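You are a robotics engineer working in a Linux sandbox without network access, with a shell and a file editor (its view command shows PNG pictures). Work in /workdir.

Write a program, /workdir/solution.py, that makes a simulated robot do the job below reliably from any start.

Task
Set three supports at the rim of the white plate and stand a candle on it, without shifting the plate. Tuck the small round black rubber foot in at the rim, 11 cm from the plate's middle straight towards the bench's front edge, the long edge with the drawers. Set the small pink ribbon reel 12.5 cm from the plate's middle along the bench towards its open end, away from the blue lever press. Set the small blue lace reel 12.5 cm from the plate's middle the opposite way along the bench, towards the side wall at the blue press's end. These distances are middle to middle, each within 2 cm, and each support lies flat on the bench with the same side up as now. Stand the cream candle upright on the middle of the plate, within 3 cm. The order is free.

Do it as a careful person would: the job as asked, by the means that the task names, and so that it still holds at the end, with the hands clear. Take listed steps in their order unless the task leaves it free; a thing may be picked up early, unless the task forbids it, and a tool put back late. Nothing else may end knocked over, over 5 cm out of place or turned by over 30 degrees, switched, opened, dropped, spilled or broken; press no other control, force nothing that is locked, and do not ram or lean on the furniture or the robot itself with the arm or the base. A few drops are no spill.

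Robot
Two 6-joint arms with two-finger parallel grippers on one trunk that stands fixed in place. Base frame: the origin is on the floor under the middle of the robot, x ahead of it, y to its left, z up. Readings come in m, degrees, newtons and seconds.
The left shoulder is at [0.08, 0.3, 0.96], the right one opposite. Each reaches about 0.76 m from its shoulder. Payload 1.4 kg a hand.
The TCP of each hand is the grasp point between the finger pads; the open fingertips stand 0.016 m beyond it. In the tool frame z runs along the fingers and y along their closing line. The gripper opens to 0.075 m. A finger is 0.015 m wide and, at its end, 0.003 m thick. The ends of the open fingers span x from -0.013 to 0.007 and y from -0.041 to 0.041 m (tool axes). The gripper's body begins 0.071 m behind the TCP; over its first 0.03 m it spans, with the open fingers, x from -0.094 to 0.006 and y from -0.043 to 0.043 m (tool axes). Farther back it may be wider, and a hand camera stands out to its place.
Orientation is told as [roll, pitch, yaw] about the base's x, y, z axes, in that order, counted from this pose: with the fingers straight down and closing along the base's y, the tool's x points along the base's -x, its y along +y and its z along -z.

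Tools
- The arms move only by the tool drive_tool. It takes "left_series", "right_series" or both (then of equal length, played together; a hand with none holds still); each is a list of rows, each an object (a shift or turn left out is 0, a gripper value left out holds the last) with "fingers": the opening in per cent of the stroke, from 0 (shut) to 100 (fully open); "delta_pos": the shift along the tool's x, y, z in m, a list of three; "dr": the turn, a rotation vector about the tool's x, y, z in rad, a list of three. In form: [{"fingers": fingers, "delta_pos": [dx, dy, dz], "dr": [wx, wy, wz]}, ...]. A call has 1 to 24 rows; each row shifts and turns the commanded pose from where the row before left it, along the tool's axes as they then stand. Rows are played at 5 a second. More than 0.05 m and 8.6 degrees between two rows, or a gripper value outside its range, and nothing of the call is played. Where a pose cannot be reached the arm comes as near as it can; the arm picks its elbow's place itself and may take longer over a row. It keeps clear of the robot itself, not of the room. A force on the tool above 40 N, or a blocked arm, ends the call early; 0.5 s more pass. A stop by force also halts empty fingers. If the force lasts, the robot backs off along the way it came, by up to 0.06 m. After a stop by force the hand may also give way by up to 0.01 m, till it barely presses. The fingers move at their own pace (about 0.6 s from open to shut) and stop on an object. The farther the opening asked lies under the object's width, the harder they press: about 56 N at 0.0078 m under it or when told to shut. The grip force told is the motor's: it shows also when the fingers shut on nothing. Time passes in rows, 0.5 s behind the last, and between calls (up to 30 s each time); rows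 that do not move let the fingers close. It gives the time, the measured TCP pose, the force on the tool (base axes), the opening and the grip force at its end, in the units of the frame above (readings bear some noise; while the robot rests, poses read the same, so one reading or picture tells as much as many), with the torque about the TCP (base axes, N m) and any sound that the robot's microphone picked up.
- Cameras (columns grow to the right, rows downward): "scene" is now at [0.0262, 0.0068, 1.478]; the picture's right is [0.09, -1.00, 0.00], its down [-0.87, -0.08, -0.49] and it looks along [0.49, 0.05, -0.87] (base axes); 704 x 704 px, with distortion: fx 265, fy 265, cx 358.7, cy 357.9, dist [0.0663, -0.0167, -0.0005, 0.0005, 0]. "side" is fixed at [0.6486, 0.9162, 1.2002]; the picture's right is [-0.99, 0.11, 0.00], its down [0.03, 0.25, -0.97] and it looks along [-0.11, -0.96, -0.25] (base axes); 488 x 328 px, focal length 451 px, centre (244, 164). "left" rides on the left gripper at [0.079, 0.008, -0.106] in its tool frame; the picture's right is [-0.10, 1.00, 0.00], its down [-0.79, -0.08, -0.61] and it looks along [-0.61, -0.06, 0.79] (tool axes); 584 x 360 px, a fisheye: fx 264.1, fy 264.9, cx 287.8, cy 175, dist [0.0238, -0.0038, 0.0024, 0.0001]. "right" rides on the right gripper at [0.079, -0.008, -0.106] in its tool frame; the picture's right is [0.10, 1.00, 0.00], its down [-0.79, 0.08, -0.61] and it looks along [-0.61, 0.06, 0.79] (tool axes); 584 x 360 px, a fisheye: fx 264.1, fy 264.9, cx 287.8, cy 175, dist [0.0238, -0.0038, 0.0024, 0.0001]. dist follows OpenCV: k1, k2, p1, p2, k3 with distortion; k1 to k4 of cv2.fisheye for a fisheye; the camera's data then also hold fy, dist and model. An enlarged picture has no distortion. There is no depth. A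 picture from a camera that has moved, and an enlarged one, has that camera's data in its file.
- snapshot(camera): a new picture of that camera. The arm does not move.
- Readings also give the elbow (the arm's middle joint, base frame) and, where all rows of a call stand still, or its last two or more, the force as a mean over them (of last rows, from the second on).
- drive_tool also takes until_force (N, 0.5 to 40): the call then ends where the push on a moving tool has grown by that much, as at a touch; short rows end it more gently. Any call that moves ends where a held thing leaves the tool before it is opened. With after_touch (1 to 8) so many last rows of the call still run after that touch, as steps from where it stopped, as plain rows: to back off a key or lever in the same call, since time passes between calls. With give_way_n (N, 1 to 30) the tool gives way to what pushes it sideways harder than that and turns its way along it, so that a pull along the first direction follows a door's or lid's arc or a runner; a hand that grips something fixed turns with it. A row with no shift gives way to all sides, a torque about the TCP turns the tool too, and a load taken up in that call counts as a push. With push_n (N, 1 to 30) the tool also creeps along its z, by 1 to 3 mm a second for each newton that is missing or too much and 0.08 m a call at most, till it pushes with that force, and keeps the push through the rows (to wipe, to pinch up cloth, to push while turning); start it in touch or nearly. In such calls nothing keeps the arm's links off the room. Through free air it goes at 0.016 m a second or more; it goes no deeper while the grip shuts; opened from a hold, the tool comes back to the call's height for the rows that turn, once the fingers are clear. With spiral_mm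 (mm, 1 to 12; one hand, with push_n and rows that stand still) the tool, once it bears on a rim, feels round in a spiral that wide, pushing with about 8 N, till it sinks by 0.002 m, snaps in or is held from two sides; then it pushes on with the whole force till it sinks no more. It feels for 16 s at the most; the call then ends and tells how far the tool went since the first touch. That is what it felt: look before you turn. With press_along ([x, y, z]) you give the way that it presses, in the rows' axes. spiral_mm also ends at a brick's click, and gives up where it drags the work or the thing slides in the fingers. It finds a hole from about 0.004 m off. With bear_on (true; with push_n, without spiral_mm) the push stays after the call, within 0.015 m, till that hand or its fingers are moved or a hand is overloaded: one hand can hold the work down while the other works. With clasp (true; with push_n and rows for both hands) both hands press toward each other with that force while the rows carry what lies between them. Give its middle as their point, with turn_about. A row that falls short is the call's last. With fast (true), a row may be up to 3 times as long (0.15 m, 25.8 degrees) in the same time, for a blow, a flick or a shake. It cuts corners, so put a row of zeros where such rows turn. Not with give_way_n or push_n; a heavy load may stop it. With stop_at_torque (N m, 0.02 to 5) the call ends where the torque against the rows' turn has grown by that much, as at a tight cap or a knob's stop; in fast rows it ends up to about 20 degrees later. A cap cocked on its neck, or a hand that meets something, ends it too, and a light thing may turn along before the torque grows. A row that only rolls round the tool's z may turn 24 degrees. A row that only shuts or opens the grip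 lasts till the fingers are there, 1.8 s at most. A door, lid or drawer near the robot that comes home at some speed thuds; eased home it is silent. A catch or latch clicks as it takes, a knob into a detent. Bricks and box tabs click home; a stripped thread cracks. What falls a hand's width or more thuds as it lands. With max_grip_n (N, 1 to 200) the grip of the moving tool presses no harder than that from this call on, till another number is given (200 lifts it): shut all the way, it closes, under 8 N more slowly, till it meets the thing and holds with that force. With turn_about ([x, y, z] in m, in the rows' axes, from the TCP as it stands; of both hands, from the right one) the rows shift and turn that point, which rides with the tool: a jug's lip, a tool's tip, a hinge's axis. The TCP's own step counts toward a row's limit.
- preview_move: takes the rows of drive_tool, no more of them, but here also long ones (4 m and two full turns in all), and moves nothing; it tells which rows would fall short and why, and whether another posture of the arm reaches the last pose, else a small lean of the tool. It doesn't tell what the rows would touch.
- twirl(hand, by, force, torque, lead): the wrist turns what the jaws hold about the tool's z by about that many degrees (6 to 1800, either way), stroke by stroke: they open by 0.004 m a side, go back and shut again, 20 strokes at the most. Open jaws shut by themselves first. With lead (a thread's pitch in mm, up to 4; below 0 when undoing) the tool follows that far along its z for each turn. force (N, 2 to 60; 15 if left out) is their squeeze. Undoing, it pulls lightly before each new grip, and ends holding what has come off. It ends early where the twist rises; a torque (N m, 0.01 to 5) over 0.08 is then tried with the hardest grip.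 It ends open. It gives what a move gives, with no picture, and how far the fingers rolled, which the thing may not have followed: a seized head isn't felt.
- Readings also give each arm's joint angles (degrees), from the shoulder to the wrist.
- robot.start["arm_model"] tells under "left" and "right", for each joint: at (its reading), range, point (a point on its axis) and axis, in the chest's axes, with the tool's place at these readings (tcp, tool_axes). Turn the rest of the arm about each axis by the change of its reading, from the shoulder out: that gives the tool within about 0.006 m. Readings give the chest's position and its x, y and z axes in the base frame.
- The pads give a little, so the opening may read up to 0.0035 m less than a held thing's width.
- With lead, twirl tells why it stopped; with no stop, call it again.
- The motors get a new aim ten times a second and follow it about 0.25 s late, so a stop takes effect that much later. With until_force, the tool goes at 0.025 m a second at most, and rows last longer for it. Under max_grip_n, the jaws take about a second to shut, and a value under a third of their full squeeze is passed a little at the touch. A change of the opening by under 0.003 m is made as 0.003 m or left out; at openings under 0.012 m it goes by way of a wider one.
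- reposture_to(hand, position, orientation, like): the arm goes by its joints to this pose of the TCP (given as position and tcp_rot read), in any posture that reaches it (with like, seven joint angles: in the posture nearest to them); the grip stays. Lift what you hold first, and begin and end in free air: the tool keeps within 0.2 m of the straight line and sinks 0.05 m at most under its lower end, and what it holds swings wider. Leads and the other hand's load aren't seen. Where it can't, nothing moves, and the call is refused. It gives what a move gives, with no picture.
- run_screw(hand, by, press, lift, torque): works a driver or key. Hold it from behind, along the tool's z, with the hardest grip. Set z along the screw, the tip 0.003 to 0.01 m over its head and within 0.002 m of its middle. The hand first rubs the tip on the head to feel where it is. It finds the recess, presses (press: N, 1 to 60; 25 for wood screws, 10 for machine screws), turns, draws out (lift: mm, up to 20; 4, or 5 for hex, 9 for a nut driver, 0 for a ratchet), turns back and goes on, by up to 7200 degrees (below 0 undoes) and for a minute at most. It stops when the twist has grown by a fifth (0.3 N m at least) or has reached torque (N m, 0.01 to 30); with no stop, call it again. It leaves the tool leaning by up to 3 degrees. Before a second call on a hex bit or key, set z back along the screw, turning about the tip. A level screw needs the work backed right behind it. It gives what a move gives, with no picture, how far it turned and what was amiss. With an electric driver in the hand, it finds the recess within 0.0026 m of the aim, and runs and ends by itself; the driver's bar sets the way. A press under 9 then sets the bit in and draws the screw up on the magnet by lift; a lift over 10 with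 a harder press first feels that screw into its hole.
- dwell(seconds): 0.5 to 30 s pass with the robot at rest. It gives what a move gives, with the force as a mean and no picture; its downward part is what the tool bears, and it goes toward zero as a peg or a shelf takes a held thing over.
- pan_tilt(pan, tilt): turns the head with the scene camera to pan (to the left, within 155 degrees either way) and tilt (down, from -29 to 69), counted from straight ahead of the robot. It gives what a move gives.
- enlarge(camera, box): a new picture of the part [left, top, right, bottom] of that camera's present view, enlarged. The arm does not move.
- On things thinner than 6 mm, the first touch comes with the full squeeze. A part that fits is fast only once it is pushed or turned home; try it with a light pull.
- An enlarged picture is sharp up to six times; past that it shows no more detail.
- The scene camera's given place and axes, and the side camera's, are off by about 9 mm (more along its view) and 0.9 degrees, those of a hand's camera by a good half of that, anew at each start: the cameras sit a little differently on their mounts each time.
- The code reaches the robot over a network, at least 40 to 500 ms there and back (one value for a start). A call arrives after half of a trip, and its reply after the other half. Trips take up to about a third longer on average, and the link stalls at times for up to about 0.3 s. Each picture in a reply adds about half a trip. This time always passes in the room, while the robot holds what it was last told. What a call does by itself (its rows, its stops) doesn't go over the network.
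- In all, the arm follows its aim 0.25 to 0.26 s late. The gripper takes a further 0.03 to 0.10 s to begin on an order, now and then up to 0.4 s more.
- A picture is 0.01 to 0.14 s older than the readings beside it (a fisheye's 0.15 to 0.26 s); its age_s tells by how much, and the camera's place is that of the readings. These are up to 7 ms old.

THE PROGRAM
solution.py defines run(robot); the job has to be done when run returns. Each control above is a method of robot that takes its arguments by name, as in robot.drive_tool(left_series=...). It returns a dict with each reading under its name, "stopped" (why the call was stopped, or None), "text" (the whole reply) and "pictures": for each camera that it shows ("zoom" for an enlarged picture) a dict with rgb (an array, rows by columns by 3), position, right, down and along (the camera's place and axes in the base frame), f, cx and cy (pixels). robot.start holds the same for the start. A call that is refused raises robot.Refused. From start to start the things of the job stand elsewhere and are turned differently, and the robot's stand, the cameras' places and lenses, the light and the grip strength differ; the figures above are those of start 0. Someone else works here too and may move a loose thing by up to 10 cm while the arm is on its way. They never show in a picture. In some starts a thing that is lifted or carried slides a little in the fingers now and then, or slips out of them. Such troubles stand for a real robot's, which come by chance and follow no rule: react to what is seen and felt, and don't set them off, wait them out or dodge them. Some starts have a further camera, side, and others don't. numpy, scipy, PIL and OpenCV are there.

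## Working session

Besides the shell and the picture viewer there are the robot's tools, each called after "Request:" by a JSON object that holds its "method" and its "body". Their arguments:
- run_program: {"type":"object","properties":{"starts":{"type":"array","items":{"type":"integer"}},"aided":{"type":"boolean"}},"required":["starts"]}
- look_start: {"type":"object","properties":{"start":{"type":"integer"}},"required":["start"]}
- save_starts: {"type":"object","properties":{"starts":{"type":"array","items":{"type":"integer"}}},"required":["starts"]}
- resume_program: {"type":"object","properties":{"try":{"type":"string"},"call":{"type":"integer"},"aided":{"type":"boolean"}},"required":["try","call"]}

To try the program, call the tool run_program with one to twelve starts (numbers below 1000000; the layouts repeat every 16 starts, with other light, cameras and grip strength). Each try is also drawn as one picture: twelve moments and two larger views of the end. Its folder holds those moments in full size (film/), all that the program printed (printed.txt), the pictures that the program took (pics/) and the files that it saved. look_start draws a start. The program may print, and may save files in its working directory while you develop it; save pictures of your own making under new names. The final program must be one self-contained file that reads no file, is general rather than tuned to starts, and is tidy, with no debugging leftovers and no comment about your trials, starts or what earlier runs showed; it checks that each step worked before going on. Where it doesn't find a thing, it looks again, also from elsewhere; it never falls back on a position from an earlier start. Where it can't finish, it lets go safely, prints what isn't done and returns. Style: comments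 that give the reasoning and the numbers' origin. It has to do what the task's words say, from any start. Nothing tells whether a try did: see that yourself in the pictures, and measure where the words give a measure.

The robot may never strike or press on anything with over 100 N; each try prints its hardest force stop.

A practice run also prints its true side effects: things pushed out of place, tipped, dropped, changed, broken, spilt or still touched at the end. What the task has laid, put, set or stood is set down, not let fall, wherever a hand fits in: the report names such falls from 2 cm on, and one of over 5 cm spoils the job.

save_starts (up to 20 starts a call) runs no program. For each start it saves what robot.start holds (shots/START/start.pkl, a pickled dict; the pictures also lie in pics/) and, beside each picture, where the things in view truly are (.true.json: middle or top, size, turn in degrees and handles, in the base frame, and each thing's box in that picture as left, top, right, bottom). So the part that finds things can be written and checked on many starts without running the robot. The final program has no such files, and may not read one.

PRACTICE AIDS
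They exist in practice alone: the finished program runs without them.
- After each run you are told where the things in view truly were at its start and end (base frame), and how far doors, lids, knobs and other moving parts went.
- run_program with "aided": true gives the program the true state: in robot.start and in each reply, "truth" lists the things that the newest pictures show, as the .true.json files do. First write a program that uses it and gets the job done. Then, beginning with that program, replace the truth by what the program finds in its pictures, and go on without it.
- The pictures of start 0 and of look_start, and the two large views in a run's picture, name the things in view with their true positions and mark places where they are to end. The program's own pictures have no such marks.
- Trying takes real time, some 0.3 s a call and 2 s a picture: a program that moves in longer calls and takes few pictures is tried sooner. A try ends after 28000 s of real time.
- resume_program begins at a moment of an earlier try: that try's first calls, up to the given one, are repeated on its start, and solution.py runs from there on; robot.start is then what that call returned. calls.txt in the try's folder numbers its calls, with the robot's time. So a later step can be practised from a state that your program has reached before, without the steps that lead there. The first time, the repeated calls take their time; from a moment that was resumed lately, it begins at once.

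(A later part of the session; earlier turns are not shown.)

```bash
cd /workdir && cat my/mk.sh && wc -l src/*.py && cat src/a_head.py src/b_vision.py src/c_bench.py
```

```text
#!/bin/bash
cd /workdir; cat src/[a-f]_*.py > solution.py
[ "$1" = dev ] && cat my/debug.py >> solution.py
python3 -m py_compile solution.py && wc -l solution.py
   82 src/a_head.py
  254 src/b_vision.py
  150 src/c_bench.py
  317 src/d_arm.py
  136 src/e_plan.py
  205 src/f_job.py
 1144 total
"""Set three supports at the rim of the plate and stand the candle on it.

The head camera maps the bench. One thing at a time is then moved by whichever arm has the
most room for it, and the bench is mapped again, until all four are seen in their places.
The arms read several mm and degrees off, so the hand cameras keep correcting them: all five
things are upright and round, and the outline of such a thing tells where the hand truly is.
"""
from collections import namedtuple
from contextlib import suppress

import cv2
import numpy as np
from scipy import ndimage
from scipy.optimize import least_squares
from scipy.spatial.transform import Rotation

UP = np.array([0.0, 0.0, 1.0])
FLAT = np.array([1.0, 1.0, 0.0])
BENCH = 0.86            # height of the bench top
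PLATE_FLOOR = 0.005     # the plate's flat middle lies this far above the bench ...
PLATE_WELL = 0.055      # ... and has this radius
STROKE = 0.075          # full opening of a gripper

PLATE, CANDLE, RIBBON, LACE, FOOT = "plate", "candle", "ribbon reel", "lace reel", "rubber foot"

# radius, height: the thing's size. low, high: (radius, height) of the lower and upper edge that a
# camera sees (of a reel, those of its coloured band); waist: the radius in between.
# probe: how far to either side of an edge the colours are compared.
Shape = namedtuple("Shape", "radius height low high waist probe")
REEL = Shape(0.016, 0.020, (0.0141, 0.0023), (0.0152, 0.0177), 0.0144, 0.0025)
SHAPES = {
    PLATE: Shape(0.105, 0.024, (0.1043, 0.0197), (0.1042, 0.0208), None, 0.004),
    CANDLE: Shape(0.024, 0.100, (0.0232, 0.0015), (0.0228, 0.0995), 0.0239, 0.0017),
    RIBBON: REEL,
    LACE: REEL,
    FOOT: Shape(0.011, 0.009, (0.0102, 0.0006), (0.0103, 0.0083), 0.0108, 0.003),
}

# From the task: each place as (towards the front edge, towards the open end) from the plate's
# middle, and its tolerance. The tall candle comes first, since it is most in the hands' way.
GOALS = {
    CANDLE: ((0.0, 0.0), 0.03),
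    RIBBON: ((0.0, 0.125), 0.02),
    LACE: ((0.0, -0.125), 0.02),
    FOOT: ((0.11, 0.0), 0.02),
}


class Setback(Exception):
    """A step did not work; the hand has to get clear and the bench be looked at again."""


def unit(v):
    return v / np.maximum(np.linalg.norm(v, axis=-1, keepdims=True), 1e-12)


def apart(a, b):
    """Distance as seen from above."""
    return np.hypot(a[..., 0] - b[..., 0], a[..., 1] - b[..., 1])


def ramp(x, low, high):
    return np.clip((x - low) / (high - low), 0, 1)


def grid(*axes):
    return np.stack(np.meshgrid(*axes, indexing="ij"), -1)


def circle(radius, count=24):
    angle = np.linspace(0, 2 * np.pi, count, endpoint=False)
    return radius * np.c_[np.cos(angle), np.sin(angle), 0 * angle]


def cylinder(name, base, axis=UP, spare=0.0):
    """Points round the lower and the upper rim of a thing."""
    shape = SHAPES[name]
    turn = Rotation.from_rotvec(np.cross(UP, axis))
    ring = base + turn.apply(circle(shape.radius + spare))
    return np.r_[ring - spare * axis, ring + (shape.height + spare) * axis]


# ------------------------------------------------------------------------------------ pictures

class View:
    """A picture with its camera, whose colours are told relative to the bench's wood."""

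    def __init__(self, picture, origin=None, axes=None):
        self.picture = picture
        self.origin = np.array(picture["position"], float) if origin is None else origin
        self.axes = np.c_[picture["right"], picture["down"], picture["along"]] if axes is None else axes
        self.blind = np.zeros(picture["rgb"].shape[:2], np.uint8)
        if picture.get("model") == "fisheye":       # its corners are black
            v, u = np.indices(self.blind.shape)
            self.blind[np.hypot(u - picture["cx"], v - picture["cy"]) > 1.1 * picture["f"]] = 1

    def project(self, points):
        c = self.picture
        x, y, z = np.moveaxis((points - self.origin) @ self.axes, -1, 0)
        z, d = np.maximum(z, 1e-3), c.get("dist")
        u, v = x / z, y / z
        if c.get("model") == "fisheye":
            r = np.hypot(u, v) + 1e-12
            angle = np.arctan(r)
            k = angle / r * np.polyval([*d[3::-1], 1], angle ** 2)
            u, v = u * k, v * k
        elif d is not None:
            r2 = np.minimum(u * u + v * v, 3)       # the polynomial folds back outside the picture
            k = np.polyval([d[4], d[1], d[0], 1], r2)
            u, v = (u * k + 2 * d[2] * u * v + d[3] * (r2 + 2 * u * u),
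                    v * k + 2 * d[3] * u * v + d[2] * (r2 + 2 * v * v))
        return np.stack([c["cx"] + c["f"] * u, c["cy"] + c.get("fy", c["f"]) * v], -1)

    def sample(self, image, points):
        """The image's values where the points show; NaN where they don't."""
        uv = (self.project(points) - 0.5).astype(np.float32).reshape(-1, 2)
        sheet = np.resize(uv, (len(uv) // 1000 + 1, 1000, 2))       # remap wants a 2-D layout
        values = cv2.remap(image, sheet, None, cv2.INTER_LINEAR, borderValue=(np.nan,) * 4)
        depth = image.shape[2:]
        return values.reshape(-1, *depth)[:len(uv)].reshape(points.shape[:-1] + depth)

    def cover(self, mask, points):
        """Marks the convex body spanned by the points in a mask."""
        uv = np.clip(self.project(points), -3000, 3000).astype(np.int32)
        cv2.fillConvexPoly(mask, cv2.convexHull(uv), 1)

    def box(self, point, radius):
        """A square of the picture, for enlarge, that holds a ball round the point."""
        size = np.array(self.blind.shape[::-1])
        half = min(self.picture["f"] * radius / np.linalg.norm(point - self.origin), size.min() / 2)
        middle = np.clip(self.project(point), half, size - half)
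        return [int(edge) for edge in (*(middle - half), *(middle + half))]

    def balance(self, top):
        """Takes out brightness and colour cast, by the wood at some points of the bench top."""
        log = np.log(cv2.GaussianBlur(self.picture["rgb"].astype(np.float32), (0, 0), 0.7) + 10)
        log[self.blind > 0] = np.nan
        wood = self.sample(log, top)
        wood = wood[np.isfinite(wood[:, 0])]
        if len(wood):
            yellow = wood @ [0.5, 0.5, -1]      # the wood is the yellowest thing on the bench
            log -= np.median(wood[yellow >= np.median(yellow)], 0)
        else:
            log[:] = np.nan
        mix = np.float32([[1 / 3, 1 / 3, 1 / 3], [1, -1, 0], [-0.5, -0.5, 1]]).T
        self.light, self.red, self.blue = np.moveaxis(log @ mix, -1, 0)
        self.colour = np.exp(log) @ mix * np.float32([0.5, 1, 1])   # edges: shadows count half
        return self

    def likeness(self, name):
        """How well each pixel has a thing's colour, 0 to 1. Against the wood, the plate measures
        0.3 to 0.45 in blue, the candle 0.17 to 0.3, the pink band 0.3 in red and in blue, the blue
        band 1.0 in blue and -0.4 in red, and the foot -1.5 in light. In deep shadow only the wood
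        lights a thing, which turns some of the pink band's blue into red."""
        if name == PLATE:
            return ramp(self.blue, 0.13, 0.27) * ramp(self.light, -0.8, -0.45)
        if name == CANDLE:
            return ramp(self.blue, 0.04, 0.18) * ramp(self.light, -0.8, -0.45)
        if name == RIBBON:
            return (ramp(self.red, 0.05, 0.17) * ramp(self.blue, -0.1, 0.05)
                    * ramp(self.red + self.blue, 0.25, 0.45))
        if name == LACE:
            return ramp(self.blue, 0.4, 0.7) * ramp(-self.red, 0.05, 0.2)
        return ramp(-self.light, 0.8, 1.25) * ramp(-self.blue, -1.0, -0.7)

    def foreign(self):
        """1 where the picture shows anything but wood, lit or in shadow."""
        plain = (self.blue > 0.3) | (np.abs(self.red) > 0.2) | (self.light < -1.2)
        # Sheen makes the wood as pale as soap, but by degrees: judge against the median nearby.
        # A chequer of both extremes over the plainly foreign parts leaves that median unmoved.
        pale = cv2.GaussianBlur(np.nan_to_num(self.blue), (0, 0), self.picture["f"] / 250)
        chequer = np.indices(pale.shape).sum(0) % 2 * 255
        coded = np.where(plain, chequer, np.clip(128 + 400 * pale, 0, 255)).astype(np.uint8)
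        level = (cv2.medianBlur(coded, int(0.1 * self.picture["f"]) * 2 + 1) - 128.0) / 400
        return (plain | (pale - level > 0.07)).astype(np.float32)


def outline(name, base, axis, eye, count):
    """Points on the outline that a thing shows to the eye, and the outward normals there."""
    shape = SHAPES[name]
    (low_r, low_z), (high_r, high_z) = shape.low, shape.high
    base = base[..., None, :]
    rise = ((eye - base) @ axis)[..., None]
    toward = eye - base - rise * axis
    limb = np.arccos(np.minimum(low_r / np.linalg.norm(toward, axis=-1, keepdims=True), 0.95))
    toward = unit(toward)
    across = np.cross(axis, toward)
    spread = np.linspace(-1, 1, 2 * count if name == PLATE else count)[:, None]
    points, tangents = [], []

    def arc(radius, z, angle, sense):
        points.append(base + radius * (np.cos(angle) * toward + np.sin(angle) * across) + z * axis)
        tangents.append(sense * (np.cos(angle) * across - np.sin(angle) * toward))

    if name == PLATE:
        arc(low_r, low_z, 0.96 * spread * limb, 1)
        arc(high_r, high_z, np.pi + 0.96 * spread * (np.pi - limb), 1)
    else:
        arc(low_r, low_z, 0.8 * spread * limb, 1)
        if shape is REEL:       # the upper flange hides the band's upper corners
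            arc(high_r, high_z, 0.65 * spread * limb, -1)
        else:
            above = rise > high_z
            far, near = np.pi + 0.85 * spread * (np.pi - limb), 0.8 * spread * limb
            arc(high_r, high_z, np.where(above, far, near), np.where(above, 1, -1))
        levels = np.linspace(0.1, 0.6 if shape is REEL else 0.9,
                             round(0.7 * count * shape.height / (2 * shape.radius)))
        steep = np.mean(unit(eye - base) @ axis) > 0.5      # then that flange hides the sides too
        for side in () if shape is REEL and steep else (1, -1):
            edge = shape.waist * (np.cos(limb) * toward + side * np.sin(limb) * across)
            points.append(base + edge + (low_z + (high_z - low_z) * levels[:, None]) * axis)
            tangents.append(np.broadcast_to(side * axis, points[-1].shape))
    points = np.concatenate(points, -2)
    return points, unit(np.cross(np.concatenate(tangents, -2), eye - points))


def sieve(view, like, name, bases, axis=UP):
    """The places where the thing's body would look as it should."""
    shape = SHAPES[name]
    if name == PLATE:
        return bases
    face = bases + 0.9 * shape.radius * unit((view.origin - bases) * FLAT)
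    bases = bases[np.fmax(*(view.sample(like, face + share * shape.height * axis)
                            for share in (0.3, 0.55))) > 0.3]
    if shape is REEL:       # its top is bare card, unlike that of a sock or a battery
        return bases[~(view.sample(like, bases + shape.height * axis) > 0.3)]
    if name == CANDLE:      # it is smooth all the way up, and hardly redder than the wood
        toward = unit(np.cross(np.cross(axis, view.origin - bases), axis))
        for aside, top in ((0, 0.087), (-0.6, 0.07), (0.6, 0.07)):      # fingers shade its sides
            face = bases + shape.radius * unit(toward + aside * np.cross(axis, toward))
            line = face[:, None] + np.arange(0.026, top, 0.004)[:, None] * axis
            rough = np.linalg.norm(np.diff(view.sample(view.colour, line), 2, axis=1), axis=-1) > 0.1
            keep = ~rough.any(1) & ~(view.sample(view.red, line) > 0.2).any(1)
            bases, toward = bases[keep], toward[keep]
    return bases


def search(view, like, name, bases, axis=UP):
    """Of the given places, the one where the thing's colour best ends at its outline, with a
    score from -1 to 1."""
    shape, best = SHAPES[name], (None, -1.0)
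    bases = sieve(view, like, name, bases, axis)
    for part in np.array_split(bases, len(bases) // 4000 + 1) if len(bases) else ():
        points, normals = outline(name, part, axis, view.origin, 7)
        probe = shape.probe * normals
        if name == CANDLE:      # hardly a colour of its own, but long, sharp edges
            far_in, inside, outside, far_out = (view.sample(view.colour, points + k * probe)
                                                for k in (-3, -1, 1, 3))
            jump = np.linalg.norm(outside - inside - (far_out - far_in) / 3, axis=-1)
            votes = ramp(jump, 0.01, 0.045) * (0.7 + 0.3 * view.sample(like, points - 5 * probe))
        else:
            inside, outside = view.sample(like, points - probe), view.sample(like, points + probe)
            votes = inside * (1 - outside) - 0.5 * (1 - inside)
        score = np.nansum(votes, -1) / np.maximum(np.isfinite(votes).sum(-1), 0.6 * votes.shape[-1])
        if score.max() > best[1]:
            best = part[score.argmax()], score.max()
    return best


def edges(view, like, name, points, normals, reach):
    """Looks along each normal for the edge. Gives its offset, a weight, the size of a pixel there
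    and whether the point is in sight at all."""
    pixel = np.linalg.norm(points - view.origin, axis=-1) / view.picture["f"]
    half = int(2 * max(reach / pixel.mean(), 2)) + 6        # in samples, two to a pixel
    offsets = 0.5 * pixel[:, None] * np.arange(-half, half + 1)
    line = points[:, None] + offsets[..., None] * normals[:, None]
    colour, alike = view.sample(view.colour, line), view.sample(like, line)
    # An edge is a jump in colour over 2 px, beyond the smooth shading over 6 px. It counts more
    # with the thing's colour 3 px inside and not outside; but the candle's shaded side takes on
    # the wood's colour.
    jump = np.linalg.norm(colour[:, 8:-4] - colour[:, 4:-8]
                          - (colour[:, 12:] - colour[:, :-12]) / 3, axis=-1)
    anyway = 1.0 if name == CANDLE else 0.15
    inside, outside = (anyway + alike[:, :-12]) / (1 + anyway), 1 - alike[:, 12:] / (1 + 2 * anyway)
    nearness = np.exp(-0.7 * np.linspace(-1, 1, jump.shape[1]) ** 2)
    merit = np.nan_to_num(jump * inside * outside * nearness)
    row, peak = np.arange(len(points)), merit.argmax(1)
    for _ in range(3):      # climb to the jump's own peak, to a fraction of a sample
        peak = np.clip(np.rint(peak).astype(int), 1, jump.shape[1] - 2)
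        before, here, after = (jump[row, peak + k] for k in (-1, 0, 1))
        seen = np.isfinite(alike[row, peak] + alike[row, peak + 12] + alike[:, half])
        bend = np.minimum(2 * (before - 2 * here + after), -1e-6)
        peak = peak + np.nan_to_num(np.clip((before - after) / bend, -1, 1))
    weight = np.where(seen, ramp(merit.max(1), 0.002, 0.012), 0)
    return 0.5 * pixel * (peak + 6 - half), weight, pixel, seen


# covariance: of the base's shift and the axis's turn. seen: the share of the outline that is in
# sight. agree: the share of that which lies on an edge.
Fit = namedtuple("Fit", "base axis covariance seen agree")


def fit(view, like, name, base, axis=UP, shift=(0.03, 0.03, 0.03), lean=0.08):
    """Fits a thing's outline to the picture's edges; shift and lean say how loose the guess is."""
    first_base, first_axis = base, axis
    prior = np.diag(1 / np.r_[shift, lean, lean, lean] ** 2)
    for reach in max(SHAPES[name].probe, 0.0025) * np.array([2, 1.5, 1, 0.7, 0.4, 0.4]):
        points, normals = outline(name, base, axis, view.origin, 20)
        offset, weight, pixel, seen = edges(view, like, name, points, normals, reach)
        slope = np.c_[normals, np.cross(points - base, normals)]
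        pull = prior @ np.r_[first_base - base, np.cross(axis, first_axis)]
        noise, step = np.hypot(0.7 * pixel, 0.0004), np.zeros(6)
        for scale in reach * 0.7 ** np.arange(8):       # stray edges lose their say by degrees
            stray = (offset - slope @ step) / np.maximum(1.5 * noise, scale)
            say = weight / noise ** 2 / (1 + stray ** 2) / 3    # neighbours err alike, by threes
            information = slope.T @ (say[:, None] * slope) + prior
            step = np.linalg.solve(information, slope.T @ (say * offset) + pull)
        base, axis = base + step[:3], Rotation.from_rotvec(step[3:]).apply(axis)
    on_edge = (weight > 0.5) & (np.abs(offset - slope @ step) < 2 * noise)
    return Fit(base, axis, np.linalg.inv(information), seen.mean(),
               on_edge.sum() / max(seen.sum(), 1))


def fingertip(view, guess):
    """The pixel of a black fingertip near the guessed point, or None without a bright ground."""
    mm = 0.001 * view.picture["f"] / np.linalg.norm(guess - view.origin)
    half = int(14 * mm)     # three times the error of the camera's mount
    left, top = view.project(guess).astype(int) - half
    patch = view.picture["rgb"][max(top, 0):top + 2 * half, max(left, 0):left + 2 * half]
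    if patch.shape[:2] != (2 * half, 2 * half):
        return None
    grey = cv2.GaussianBlur(patch.astype(np.float32).mean(-1), (0, 0), 0.6)
    grey = cv2.resize(grey, None, fx=4, fy=4, interpolation=cv2.INTER_CUBIC)
    finger, ground = np.percentile(grey[-8:], 8), np.median(grey)
    if ground < 2.2 * finger:
        return None
    _, labels = cv2.connectedComponents((grey < 0.6 * finger + 0.4 * ground).astype(np.uint8))
    v, u = np.nonzero(labels == 1 + np.bincount(labels[-1], minlength=2)[1:].argmax())
    if not len(v) or v.min() == 0:
        return None
    end = v < v.min() + 4 * mm      # the finger comes in from below; this is its last millimetre
    if np.ptp(u[end]) > 4 * 5 * mm:     # too wide for a tip: it has merged with a shadow
        return None
    return np.array([left, top]) + (np.array([u[end].mean(), v[end].mean()]) + 0.5) / 4


# ----------------------------------------------------------------------------------- the bench

class Bench:
    """What the head camera shows of the bench: the things' places, its edges and its clutter."""

    CELL = 0.006
    CORNER = np.array([0.18, -0.9, BENCH])      # the mapped space: all that the hands can reach
    CELLS = (140, 280, 32)
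    TALLEST = 0.13                              # nothing within reach stands higher

    def __init__(self, robot):
        self.robot, self.at = robot, {}
        self.front, self.along = np.array([-1.0, 0, 0]), np.array([0, 1.0, 0])
        self.corner = np.array([0.3, 0.6, BENCH])       # roughly, till the edges are found

    def survey(self, pan=0):
        """Maps the bench anew. What isn't seen now has no place in the map."""
        self.at, self.error = {}, np.zeros(3)
        self.robot.pan_tilt(pan=pan, tilt=50)       # at this tilt the bench is mid-picture
        self.whole = self.look(np.array([0.55, 0.0, BENCH]))
        area = grid(np.arange(0.3, 0.9, 0.007), np.arange(-0.5, 0.5, 0.007), [BENCH])
        plate, score = search(self.whole, self.whole.likeness(PLATE), PLATE, area.reshape(-1, 3))
        if score < 0.4:
            raise Setback("the plate is not in sight")
        views = [self.look(plate + [-0.06, aside, 0], 0.28) for aside in (0.0, 0.36, -0.36)]
        plate = fit(views[0], views[0].likeness(PLATE), PLATE, plate, lean=0.016).base
        # The plate's known size tells its range, and so how far off the camera's given place is.
        ray = plate - self.whole.origin
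        self.error = ray * (BENCH - plate[2]) / ray[2]
        for view in [self.whole, *views]:
            view.origin = view.origin + self.error
        self.at[PLATE] = plate + self.error
        self.find_edges(self.whole)
        for name in GOALS:
            self.find(name, views)
        self.map_clutter()

    def look(self, point, radius=None):
        """A picture from the head: all of it, or with radius the part round the point."""
        if radius:
            reply = self.robot.enlarge(camera="scene", box=self.whole.box(point, radius))
        else:
            reply = self.robot.snapshot(camera="scene")
        view = View(reply["pictures"]["zoom" if radius else "scene"])
        view.origin = view.origin + self.error
        return view.balance(self.top(point))

    def plate_moved(self):
        """Looks past the arms whether someone has moved the plate; if so, the map follows."""
        before, steps = self.at[PLATE], np.arange(-0.12, 0.12, 0.005)
        view = self.look(before)
        like = view.likeness(PLATE)
        now, score = search(view, like, PLATE, before + grid(steps, steps, [0]).reshape(-1, 3))
        if score < 0.5 or apart(now, before) < 0.012:
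            return False
        now = fit(view, like, PLATE, now, shift=(0.01, 0.01, 0.001), lean=0.016).base
        self.at[PLATE] = now * FLAT + BENCH * UP
        return True

    def find_edges(self, view):
        """The front edge and the open end are the lines where the wood gives way to the white
        drawers and to the paler floor."""
        plate = self.at[PLATE]

        def paleness(outward, distances, length):       # along lines that lie square to outward
            line = np.linspace(-length, length, 61)[:, None] * np.cross(outward, UP)
            blue = view.sample(view.blue, plate + distances[:, None, None] * outward + line)
            return np.nan_to_num(np.clip(blue, -0.1, 0.25))

        def edge(outward, distances, length):
            pale = paleness(outward, distances, length)
            return distances[np.median(pale[3:] - pale[:-3], axis=1).argmax() + 1] * outward

        near, far = np.arange(0.13, 0.42, 0.003), np.arange(0.15, 0.8, 0.004)
        ways = [way for way in circle(1, 720) if way[0] < -0.94]    # within 20 deg of straight back
        self.front = max(ways, key=lambda way: np.var(np.diff(paleness(way, near, 0.35).mean(1))))
        self.along = np.cross(self.front, UP)
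        self.corner = plate + edge(self.front, near, 0.3) + edge(self.along, far, 0.2)

    def inside(self, points):
        """How far the points lie within the bench's front edge and open end."""
        return np.minimum((self.corner - points) @ self.front, (self.corner - points) @ self.along)

    def top(self, near):
        """Points of the bench top round a place."""
        steps = np.linspace(-0.2, 0.2, 81)
        points = near * FLAT + grid(steps, steps, [BENCH]).reshape(-1, 3)
        return points[self.inside(points) >= min(0.02, self.inside(points).max())]

    def rest(self, points):
        """The points brought to the level that a thing rests on there."""
        level = BENCH + PLATE_FLOOR * (apart(points, self.at[PLATE]) < PLATE_WELL)
        return points * FLAT + np.multiply.outer(level, UP)

    def find(self, name, views):
        """Searches the whole bench top for a thing that stands upright, and maps it if found."""
        shape = SHAPES[name]
        step = 1.2 * shape.probe
        bases = grid(np.arange(0.2, 0.85, step), np.arange(-0.7, 0.7, step), [BENCH]).reshape(-1, 3)
        bases = self.rest(bases[self.inside(bases) > -0.01])
        # Halfway between the thing's own score and that of a look-alike, such as the plate's
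        # pattern for the candle or a tray's black corner for the foot.
        best = {CANDLE: 0.85, FOOT: 0.8}.get(name, 0.4), None
        for view in views:
            like = view.likeness(name)
            spots = sieve(view, like, name, bases)
            # Look-alikes among the clutter have no bare wood round them.
            ring = view.sample(view.foreign(), spots[:, None] + circle(shape.radius + 0.012))
            bare = np.nan_to_num(ring, nan=1).mean(1) < 0.65
            on_plate = apart(spots, self.at[PLATE]) < PLATE_WELL
            base, score = search(view, like, name, spots[bare | on_plate])
            if score > best[0]:
                best = score, (view, like, name, base)
        if best[1]:
            found = fit(*best[1], shift=(0.01, 0.01, 0.001), lean=0.016)
            if found.agree > 0.6:
                self.at[name] = self.rest(found.base)

    def map_clutter(self):
        """Anything foreign is taken to be as tall as its picture allows, which errs on the safe
        side. The map holds each cell's distance from that."""
        view = self.whole
        known = np.zeros_like(view.blind)
        for name, base in self.at.items():
            view.cover(known, cylinder(name, base, spare=0.012))
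        other = cv2.morphologyEx(view.foreign() * (known == 0), cv2.MORPH_OPEN, np.ones((3, 3)))
        cells = self.CORNER + self.CELL * grid(*map(np.arange, self.CELLS))
        full = view.sample(other, cells) > 0.5
        full &= (self.inside(cells) > 0.015) & (cells[..., 2] < BENCH + self.TALLEST)
        full = np.logical_and.accumulate(full, axis=2)      # things stand on the bench
        self.clutter = ndimage.distance_transform_edt(~full, self.CELL) - self.CELL / 2

    def gap(self, points, but=()):
        """The distance from each point to the nearest thing on the bench."""
        index = np.moveaxis((points - self.CORNER) / self.CELL, -1, 0)
        gap = ndimage.map_coordinates(self.clutter, index, order=1, mode="nearest")
        for name, base in self.at.items():
            if name not in but:
                wick = 0.01 if name == CANDLE else 0.0
                beside = apart(points, base) - SHAPES[name].radius
                over = points[..., 2] - base[2] - SHAPES[name].height - wick
                outside = np.hypot(np.maximum(beside, 0), np.maximum(over, 0))
                gap = np.minimum(gap, outside + np.minimum(np.maximum(beside, over), 0))
        return gap

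    def goal(self, name):
        to_front, to_end = GOALS[name][0]
        return self.rest(self.at[PLATE] + to_front * self.front + to_end * self.along)
```

```bash
cd /workdir && cat src/d_arm.py src/e_plan.py
```

```text
# ------------------------------------------------------------------------------------ the arms
# A pose is [x, y, z, heading, tilt] of the true TCP in the map: the fingers lean forward by tilt
# degrees, towards the heading, and close along a level line.

def attitude(pose):
    """The tool's axes, as columns."""
    heading, tilt = np.radians(pose[..., 3:4]), np.radians(pose[..., 4:5])
    ahead = np.concatenate([np.cos(heading), np.sin(heading), 0 * heading], -1)
    x = -ahead * np.cos(tilt) - UP * np.sin(tilt)
    z = ahead * np.sin(tilt) - UP * np.cos(tilt)
    return np.stack([x, np.cross(z, x), z], -1)


def shifted(pose, shift):
    shift = np.asarray(shift)
    return pose + np.concatenate([shift, np.zeros(shift.shape[:-1] + (2,))], -1)


def backed_off(pose, distance):
    return shifted(pose, -distance * attitude(pose)[..., 2])


def finger(opening, side):
    """Points on a finger in tool axes, as the cameras show it: a wedge, straight on the hand
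    camera's side and flaring on the other."""
    points = []
    for z in (0.016, 0.010, 0.004, -0.002, -0.009, -0.016, -0.024, -0.034, -0.046):
        near = 0.007 + 0.05 * (0.016 - z)
        far = np.interp(z, [-0.046, -0.031, -0.012, 0.016], [-0.09, -0.049, -0.029, -0.006])
        thick = 0.003 + 0.33 * (0.016 - z)
        for share in np.linspace(0, 1, 2 + int((near - far) / 0.02)):
            y = opening / 2 + max(0.003, thick * (1 - 0.6 * share))
            points.append([near + share * (far - near), side * y, z])
    return np.array(points)


def hand(opening):
    """Balls (x, y, z, radius) in tool axes that stand for the hand; the fingers' come last."""
    root = opening / 2 + 0.028
    balls = [[x, y, z, 0.005] for x in np.linspace(-0.089, 0.007, 5) for y in (-0.04, 0, 0.04)
             for z in (-0.06, -0.09)]                                               # body
    balls += [[x, y, -0.056, 0.005] for x in (-0.02, 0.007) for y in (-root, root)]  # finger roots
    balls += [[-0.044, 0, z, 0.04] for z in (-0.12, -0.16, -0.2, -0.24)]            # motor, wrist
    balls += [[x, 0, -0.118, 0.012] for x in (0.02, 0.04, 0.06)]                    # camera stalk
    balls += [[0.088, y, -0.118, 0.017] for y in (-0.008, 0.008)]                   # camera
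    fingers = np.r_[finger(opening, 1), finger(opening, -1)]
    balls = np.r_[balls, np.c_[fingers, np.zeros(len(fingers))]]
    balls[:, 3] += 0.03 * np.linalg.norm(balls[:, :3] - [0, 0, 0.016], axis=1)  # 1.7 deg of doubt
    return balls, len(balls) - len(fingers)


class Arm:
    """One arm, with a running estimate (a Kalman filter) of how far its readings are off: by an
    angle in each of the six joints, and by a shift against the map."""

    # What is known beforehand: the hand lies 2 to 6 degrees off, mostly through its light wrist
    # joints, and the head camera, on which the map rests, about 9 mm and 0.9 degrees.
    FIRST_DOUBT = np.diag(np.r_[np.radians([1, 1, 1, 3, 3, 3]), [0.014] * 3]) ** 2

    def __init__(self, robot, bench, side):
        self.robot, self.bench, self.side = robot, bench, side
        sign = 1 if side == "left" else -1
        self.shoulder = np.array([0.06, 0.3 * sign, 0.96])      # on its upright axis
        self.parked = np.array([0.27, 0.58 * sign, 1.04, 50 * sign, 20])    # out of the head's view
        self.offsets, self.doubt = np.zeros(9), self.FIRST_DOUBT
        self.mount = np.zeros(3)        # how far the camera sits from its given place
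        self.calibrated = False
        self.last_sighted = None
        self.snags = []                 # the stances at which a pick came to nothing
        self.note(robot.start)
        self.aim = self.read_axes       # the commanded axes, which the rows count from

    def note(self, reply):
        angles = reply[f"{self.side}_tcp_rot"]
        self.read_place = np.array(reply[f"{self.side}_position"], float)
        self.read_axes = Rotation.from_euler("xyz", angles, degrees=True).as_matrix() * [-1, 1, -1]
        self.width = reply[f"{self.side}_width"]
        self.reckon()

    def reckon(self):
        """Works out the true place and axes of the tool from the readings."""
        error = self.offsets @ self.leverage(self.read_place, self.read_axes)
        self.place = self.read_place + error[:3]
        self.axes = Rotation.from_rotvec(error[3:]).as_matrix() @ self.read_axes

    def joints(self, place, axes):
        """A point on each joint's axis, and these axes, from the shoulder out. The lengths are
        those of the arm model in robot.start. The second to fourth joints bend in one upright
        plane, with links of 0.264, 0.252 and 0.074 m after them."""
        wrist = place - axes @ [0.0441, 0, 0.1665]
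        outward = unit((wrist - self.shoulder) * FLAT)
        level = np.cross(UP, outward)
        fifth_axis = unit(np.cross(level, axes[..., 2]))
        second, fourth = self.shoulder + 0.02 * outward, wrist - 0.074 * np.cross(fifth_axis, level)
        span = np.linalg.norm(fourth - second, axis=-1, keepdims=True)
        chord, part = unit(fourth - second), (span ** 2 + 0.264 ** 2 - 0.252 ** 2) / (2 * span)
        rise = np.sqrt(np.maximum(0.264 ** 2 - part ** 2, 0))
        elbow = second + part * chord + rise * np.cross(chord, level)
        return (np.stack(np.broadcast_arrays(*parts), -2) for parts in (
            (self.shoulder, second, elbow, fourth, wrist, wrist),
            (UP, level, level, level, fifth_axis, axes[..., 2])))

    def leverage(self, place, axes):
        """How much each of the nine offsets shifts and turns the tool at a reading."""
        pivots, hinges = self.joints(place, axes)
        by_joint = np.concatenate([np.cross(hinges, place[..., None, :] - pivots), hinges], -1)
        by_shift = np.broadcast_to(np.eye(3, 6), by_joint[..., :3, :].shape)
        return np.concatenate([by_joint, by_shift], -2)

    @property
    def pose(self):
        _, y, z = self.axes.T
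        heading = np.arctan2(-y[0], y[1])
        tilt = np.arctan2(z[0] * np.cos(heading) + z[1] * np.sin(heading), -z[2])
        return np.r_[self.place, np.degrees([heading, tilt])]

    def as_read(self, pose):
        """What the readings will be when the tool is truly at the pose."""
        place, axes = true_place, true_axes = pose[..., :3], attitude(pose)
        for _ in range(2):
            error = self.offsets @ self.leverage(place, axes)
            place = true_place - error[..., :3]
            axes = Rotation.from_rotvec(-error[..., 3:]).as_matrix() @ true_axes
        return place, axes

    def bearing(self, point):
        """The heading that keeps the hand in line with the arm."""
        way = point[..., :3] - self.shoulder
        return np.degrees(np.arctan2(way[..., 1], way[..., 0]))

    def strain(self, pose):
        """A cost that is 0 for an easy pose, about 5 at the arm's limits and huge beyond."""
        pivots, hinges = self.joints(*self.as_read(pose))
        _, second, elbow, fourth, wrist, _ = np.moveaxis(pivots, -2, 0)
        span = np.linalg.norm(fourth - second, axis=-1)             # 0.516 m at full stretch
        forearm, last_link = unit(fourth - elbow), unit(wrist - fourth)
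        bend = np.arctan2(np.sum(np.cross(forearm, last_link) * hinges[..., 3, :], -1),
                          np.sum(forearm * last_link, -1))
        bend = np.abs(np.degrees(bend) - 14)        # the fourth joint's reading; it stops at 88
        near_limit = np.maximum.reduce([(span - 0.487) / 0.024, (bend - 75) / 10,
                                        (0.2 - apart(fourth, second)) / 0.1, 0 * span])
        return 5 * near_limit ** 2 + 300 * np.maximum(near_limit - 1, 0)

    def aloft(self, pose):
        """A pose over the given one, where all of the hand clears whatever stands on the bench."""
        balls, _ = hand(STROKE)
        lowest = np.min(balls[:, :3] @ attitude(pose)[2] - balls[:, 3])
        pose = shifted(pose, UP * max(BENCH + Bench.TALLEST + 0.005 - lowest - pose[2], 0))
        drawn_in = np.arange(0, 0.3, 0.01)
        poses = shifted(pose, drawn_in[:, None] * unit((self.shoulder - pose[:3]) * FLAT))
        return poses[np.argmin(self.strain(poses) + 60 * drawn_in)]

    def drive(self, rows, **options):
        """Plays the rows. Gives False if one fell short."""
        for first in range(0, len(rows), 24):
            series = {f"{self.side}_series": rows[first:first + 24]}
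            reply = self.robot.drive_tool(**series, **options)
            self.note(reply)
            if reply["stopped"] or "out of reach" in reply["text"]:
                self.aim = self.read_axes       # the command is then set to where the tool is
                if reply["stopped"]:
                    raise Setback(reply["stopped"])
                return False
        return True

    def move(self, *poses, step=0.035):
        """Goes through the poses in straight lines, step metres a row."""
        place, axes, rows = self.read_place, self.read_axes, []
        for next_place, next_axes in map(self.as_read, poses):
            way, turn = next_place - place, Rotation.from_matrix(next_axes @ axes.T).as_rotvec()
            length = np.linalg.norm(way)
            count = int(max(length / step, np.linalg.norm(turn) / min(4 * step, 0.13))) + 1
            for _ in range(count):
                rows.append({"delta_pos": (way @ self.aim / count).tolist(),
                             "dr": (turn @ self.aim / count).tolist()})
                self.aim = Rotation.from_rotvec(turn / count).as_matrix() @ self.aim
            place, axes = next_place, next_axes
        if not self.drive(rows) and np.linalg.norm(self.read_place - place) > 0.01:
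            raise Setback(f"the {self.side} arm could not reach")

    def settle(self, pose, within, step=0.035):
        """Goes to the pose, and on by what the soft joints stop short, three times at most."""
        for _ in range(3):
            turn = Rotation.from_matrix(self.axes.T @ attitude(pose)).magnitude()
            if np.linalg.norm(self.place - pose[:3]) > within or turn > 0.03:
                self.move(pose, step=step)

    def nudge(self, over, rise):
        """One short step up or down that keeps the tool over a point."""
        self.drive([{"delta_pos": (((over - self.place) * FLAT + rise * UP) @ self.aim).tolist()}])

    def lift(self, height):
        """Straight up in short goes. On reversing, some joints stick for 1 cm or more while others
        move, which in one go would throw the hand that far sideways."""
        start = self.place
        for _ in range(8):
            if self.place[2] < start[2] + height:
                self.nudge(start, 0.006)

    def touch_down(self, place):
        """Lowers the tool till it no longer follows its command. The higher above the expected
        place that happens, the longer it has to last, lest a sticking joint pass for a touch."""
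        pushed = 0.0
        for _ in range(20):
            before = self.place[2]
            self.nudge(place, -0.002)
            pushed = max(pushed + 0.002 - 2 * max(before - self.place[2], 0), 0)
            if pushed > 0.005 + 2 * max(self.place[2] - place[2] - 0.002, 0):
                break
        self.nudge(self.place, pushed / 2)      # take the push, some 0.4 N a mm, off again

    def open_to(self, width):
        self.drive([{"fingers": 100 * min(width / STROKE, 1)}, {}, {}])

    def grips(self, name):
        width = 2 * SHAPES[name].radius     # the pads give; a reel is narrower at its band
        return width - 0.008 < self.width < width + 0.004

    def park(self):
        self.move(self.aloft(self.pose), self.parked)

    def view_of(self, picture):
        """A picture from the hand's camera, set where that truly is."""
        view, turn = View(picture), self.axes @ self.read_axes.T
        view.origin = self.place + turn @ (view.origin - self.read_place) + self.axes @ self.mount
        view.axes = turn @ view.axes
        return view

    def enlarged(self, point, radius):
        """The camera's sharpest view of a ball round the point."""
        lens = View(self.lens, self.place + self.axes @ (self.lens_place + self.mount),
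                    self.axes @ self.lens_axes)
        reply = self.robot.enlarge(camera=self.side, box=lens.box(point, radius))
        return self.view_of(reply["pictures"]["zoom"])

    def look(self, point, radius=None):
        """A picture for finding things: all of it, or with radius the part round the point."""
        if radius:
            view = self.enlarged(point, radius)
        else:
            view = self.view_of(self.robot.snapshot(camera=self.side)["pictures"][self.side])
        for side in (1, -1):
            outer = finger(self.width + 0.003, side)
            inner = outer * [1, 0, 1] + [0, side * (self.width / 2 - 0.0015), 0]
            points = np.r_[outer, inner] + [0.001, 0, 0.002]
            view.cover(view.blind, self.place + points @ self.axes.T)
        return view.balance(self.bench.top(point))

    def calibrate(self, pose):
        """Finds the camera's true place on the hand from where it sees the fingertips. A shadow
        behind one spoils that sighting, so they are seen at several tilts and openings."""
        self.move(pose)
        self.lens = self.robot.snapshot(camera=self.side)["pictures"][self.side]
        given = View(self.lens)
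        self.lens_place = (given.origin - self.read_place) @ self.read_axes
        self.lens_axes = self.read_axes.T @ given.axes
        self.mount, sightings = np.zeros(3), []
        for lean, opening in ((8, 0.03), (4, 0.05), (-3, 0.06), (0, STROKE)):
            self.move(pose + [0, 0, 0, 0, lean])
            self.open_to(opening)
            view = self.enlarged(self.place + self.axes @ [0, 0, 0.016], 0.06)
            for side in (1, -1):
                tip = self.place + self.axes @ [0.005, side * (self.width / 2 + 0.002), 0.016]
                pixel = fingertip(view, tip)
                if pixel is not None:
                    sightings.append((view, tip, self.axes, pixel))

        def misses(mount):      # in mm; the mount is known to lie within some 6 mm
            seen = [(view.project(tip - axes @ mount) - pixel) * 140 / view.picture["f"]
                    for view, tip, axes, pixel in sightings]
            return np.r_[np.ravel(seen), 0.3 * mount / 0.006]

        mount = np.zeros(3)
        for loss in ("soft_l1", "cauchy"):      # false sightings count less, then hardly at all
            mount = least_squares(misses, mount, loss=loss, f_scale=0.3, x_scale=0.001).x
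        if np.sum(np.abs(misses(mount)[:-3]).reshape(-1, 2).max(1) < 1) < 4:
            raise Setback(f"the {self.side} fingertips were not seen clearly")
        self.mount = mount

    def loosen(self, share):
        """Gives up some trust in the estimate, as a share of the first doubt."""
        self.doubt = self.doubt + share ** 2 * self.FIRST_DOUBT

    def correct(self, name, base, found):
        """Updates the estimate from a thing found in a picture, whose true place is base. Gives
        False, and changes nothing, if no error of the arm's explains where it was found."""
        here = np.r_[self.place, base]
        if self.last_sighted is not None:       # sag and the map's warp change with the way gone
            self.loosen(0.03 + 0.3 * np.linalg.norm(here - self.last_sighted))
        self.last_sighted = here
        slope = np.eye(5, 6)
        slope[:3, 3:] = np.cross(np.eye(3), found.base - self.place).T
        slope = slope @ self.leverage(self.read_place, self.read_axes).T
        miss = np.r_[base - found.base, np.cross(found.axis, UP)[:2]]
        floor = np.diag([0.0007] * 3 + [0.0006 / SHAPES[name].radius] * 2) ** 2
        spread = slope @ self.doubt @ slope.T + found.covariance[:5, :5] + floor
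        if miss[:3] @ np.linalg.solve(spread[:3, :3] + np.eye(3) * 0.002 ** 2, miss[:3]) > 16:
            return False        # over four standard deviations
        gain = self.doubt @ slope.T @ np.linalg.inv(spread)
        self.offsets = self.offsets + gain @ miss
        self.doubt = self.doubt - gain @ slope @ self.doubt
        self.reckon()
        return True


def measure(view, name, base, axis=UP, span=0.025, rise=0.015):
    """Finds a thing within span and rise of where it is expected; None if it isn't there."""
    like, step = view.likeness(name), 1.2 * SHAPES[name].probe
    level, upward = np.arange(-span, span, step), np.arange(-rise, rise, step)
    guess, score = search(view, like, name, base + grid(level, level, upward).reshape(-1, 3), axis)
    if score < 0.3:
        return None
    found = fit(view, like, name, guess, axis)
    sound = found.seen > 0.3 and found.agree > 0.45
    return found if sound and len(sieve(view, like, name, found.base[None], found.axis)) else None


# ------------------------------------------------------------------------------------ planning
# A stance is a pose whose place is that of the thing's base instead of the TCP. The hold leads
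# from the TCP to that base, in tool axes. A thing is set down at the tilt it was picked up at, so
# that it stays upright; only the heading may change. Far places are reached only at a steep
# tilt, which brings the camera under the hand close to the bench.

TILTS = np.arange(14.0, 73.0, 3.0)
SWINGS = np.arange(-72.0, 73.0, 8.0)    # headings, counted from the arm's own direction
TOO_COSTLY = 60                         # a gap of -1 cm, or a pose out of reach

Grip = namedtuple("Grip", "name hold tilt")
Choice = namedtuple("Choice", "cost stance opening")
Plan = namedtuple("Plan", "cost arm name pick end detour")


def usual_hold(name, tilt):
    angle = np.radians(tilt)[..., None]
    down = np.sin(angle) * [1, 0, 0] + np.cos(angle) * [0, 0, 1]
    if name == CANDLE:      # above its middle, so that it hangs; higher where the camera dips
        return [-0.003, 0, 0.002] + down * np.interp(tilt, [55, 70], [0.072, 0.085])[..., None]
    # The pads' ends straddle the thing's middle, with their lowest corner just off the bench.
    corner = 0.006 * (np.sin(angle) + np.cos(angle))
    return [0.001, 0, 0.010] + down * (corner + (0.001 if name == FOOT else 0.003))


def tool_pose(stance, hold):
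    return shifted(stance, -(attitude(stance) @ hold[..., None])[..., 0])


def crowding(gap):
    """The cost of a gap: 1 cm is ample for the corrected arm, 4 mm is tight, less is a risk."""
    return (np.maximum(0.010 - gap, 0) / 0.003) ** 2 + (np.maximum(0.025 - gap, 0) / 0.02) ** 2


def hand_gap(bench, name, pose, opening):
    """How near the hand comes to anything but the thing itself, or its body to the bench."""
    balls, body = hand(opening)
    points = pose[..., None, :3] + balls[:, :3] @ np.swapaxes(attitude(pose), -1, -2)
    gap = bench.gap(points, but=[name])
    gap[..., :body] = np.minimum(gap[..., :body], points[..., :body, 2] - BENCH)
    return np.min(gap - balls[:, 3], -1)


def best_stances(arm, bench, name, spots, tilts, holds, spares):
    """For each tilt, the cheapest way to have the hand round the thing at one of the spots.
    spots and spares (of the opening, over the thing's width) are lists of (value, cost)."""
    bases = np.array([base for base, _ in spots])
    index = grid(np.arange(len(tilts)), np.arange(len(bases)), np.arange(len(SWINGS)))
    tilt, spot, swing = index.reshape(-1, 3).T
    stance = np.c_[bases[spot], arm.bearing(bases)[spot] + SWINGS[swing], tilts[tilt]]
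    pose = tool_pose(stance, holds[tilt])
    cost = np.array([price for _, price in spots])[spot] + (SWINGS[swing] / 45) ** 2
    cost += np.maximum(arm.strain(shifted(pose, UP * (0.034 if name == CANDLE else 0.022))),
                       arm.strain(backed_off(pose, 0.08)))
    for snag in arm.snags:      # what failed once is tried from another side, or later
        cost += 6 * (apart(stance, snag) < 0.02) * ramp(-np.abs(stance[:, 3] - snag[3]), -45, -10)
    best = [Choice(np.inf, None, None)] * len(tilts)
    within = np.nonzero(cost < TOO_COSTLY)[0]
    for spare, price in spares if len(within) else ():
        opening = min(2 * SHAPES[name].radius + spare, STROKE)
        gaps = [hand_gap(bench, name, backed_off(pose[within], back), opening) + spared
                for back, spared in ((0, 0), (0.02, 0), (0.045, -0.002), (0.08, -0.008))]
        for i, total in zip(within, cost[within] + price + crowding(np.min(gaps, 0))):
            if total < best[tilt[i]].cost:
                best[tilt[i]] = Choice(total, stance[i], opening)
    return best


def places(arm, bench, name, tilts, holds, detour):
    """For each tilt, the best way to set the thing down at its goal or, as a detour, on free
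    bench near that, from where it can be taken anew."""
    goal, plate = bench.goal(name), bench.at[PLATE]
    if detour:
        bases = plate + np.r_[circle(0.19, 16), circle(0.25, 20)]
        bases = bases[(bench.inside(bases) > 0.05) & ((bases - plate) @ bench.front > 0.05)]
        costs = 20 * apart(bases, goal) + crowding(bench.gap(bases, but=[name]) - 0.05)
    else:
        # Part of the tolerance may be spent on room for the fingers beside the rim, or on reach.
        # The reels get at least 4 mm, since at the goal itself they all but touch the rim.
        way = unit(((arm.shoulder if name == CANDLE else goal) - plate) * FLAT)
        offsets = np.array([0.004, 0.007, 0.0095, 0.012] if name != CANDLE else [0, 0.006, 0.012])
        bases = goal + offsets[:, None] * way
        free = bench.gap(bases, but=[name, PLATE]) - SHAPES[name].radius
        costs = (offsets / 0.0045) ** 2 + crowding(free)
    spares = [(0.027, 0), (0.016, 2)] if name == CANDLE else [(0.016, 0), (0.007, 1)]
    return best_stances(arm, bench, name, list(zip(bases, costs)), tilts, holds, spares)


def plan_for(arms, bench, name):
    """The cheapest way to move a thing to its goal, or towards it."""
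    holds = usual_hold(name, TILTS)
    spares = [(0.027, 0), (0.018, 1.5), (0.011, 5)]
    # Small things get the most pad and the clearest view of the bench at a middling tilt.
    comfort = ((TILTS - (45 if name == CANDLE else 35)) / 20) ** 2
    picks = {arm: best_stances(arm, bench, name, [(bench.at[name], 0)], TILTS, holds, spares)
             for arm in arms}
    best = Plan(np.inf, None, name, None, None, False)
    for detour, price in ((False, 0), (True, 20)):
        for arm in arms:
            if price + min(pick.cost for pick in picks[arm]) < best.cost:
                ends = places(arm, bench, name, TILTS, holds, detour)
                for pick, end, extra in zip(picks[arm], ends, comfort + price):
                    if pick.cost + end.cost + extra < best.cost:
                        best = Plan(pick.cost + end.cost + extra, arm, name, pick, end, detour)
    return best


def plan_route(arm, bench, grip, start, end):
    """Stances that carry the thing from start to just over end: as low as clears what is in the
    way, so that little happens if it slips, and round that if need be."""
    name, hold, _ = grip
    if name != CANDLE:      # come down a little wide of the rim
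        end = shifted(end, 0.012 * unit((end[:3] - bench.at[PLATE]) * FLAT))
    sideways = np.cross(UP, unit(end[:3] - start[:3]))
    body = cylinder(name, np.zeros(3))[::2]
    share = np.linspace(0, 1, 16)[:, None]
    best = np.inf, None
    for height in (0.02, 0.03, 0.04, 0.05, 0.07, 0.1, 0.125):
        first, last = (np.r_[stance[:2], BENCH + height, stance[3:]] for stance in (start, end))
        for aside in (0, 0.04, -0.04, 0.08, -0.08, 0.14, -0.14):
            via = shifted((first + last) / 2, aside * sideways)
            path = np.r_[first + share * (via - first), via + share * (last - via)]
            pose, length = tool_pose(path, hold), 2 * apart(first, via)
            gap = np.minimum(hand_gap(bench, name, pose, 2 * SHAPES[name].radius),
                             bench.gap(path[:, None, :3] + body, but=[name]).min(1))
            cost = (np.mean(crowding(gap - 0.004)) * (length + 0.1) / 0.04      # it trails on the move
                    + arm.strain(pose).max() + length / 0.03 + height / 0.015
                    + (max(height - 0.04, 0) / 0.008) ** 2
                    + 50 * np.mean(bench.inside(path[:, :3]) < 0.02))
            if cost < best[0]:
                stops = int(length / 2 / 0.1) + 1       # a look every 10 cm or less
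                best = cost, [*np.linspace(first, via, stops, endpoint=False),
                              *np.linspace(via, last, stops + 1)]
    return best[1]
```

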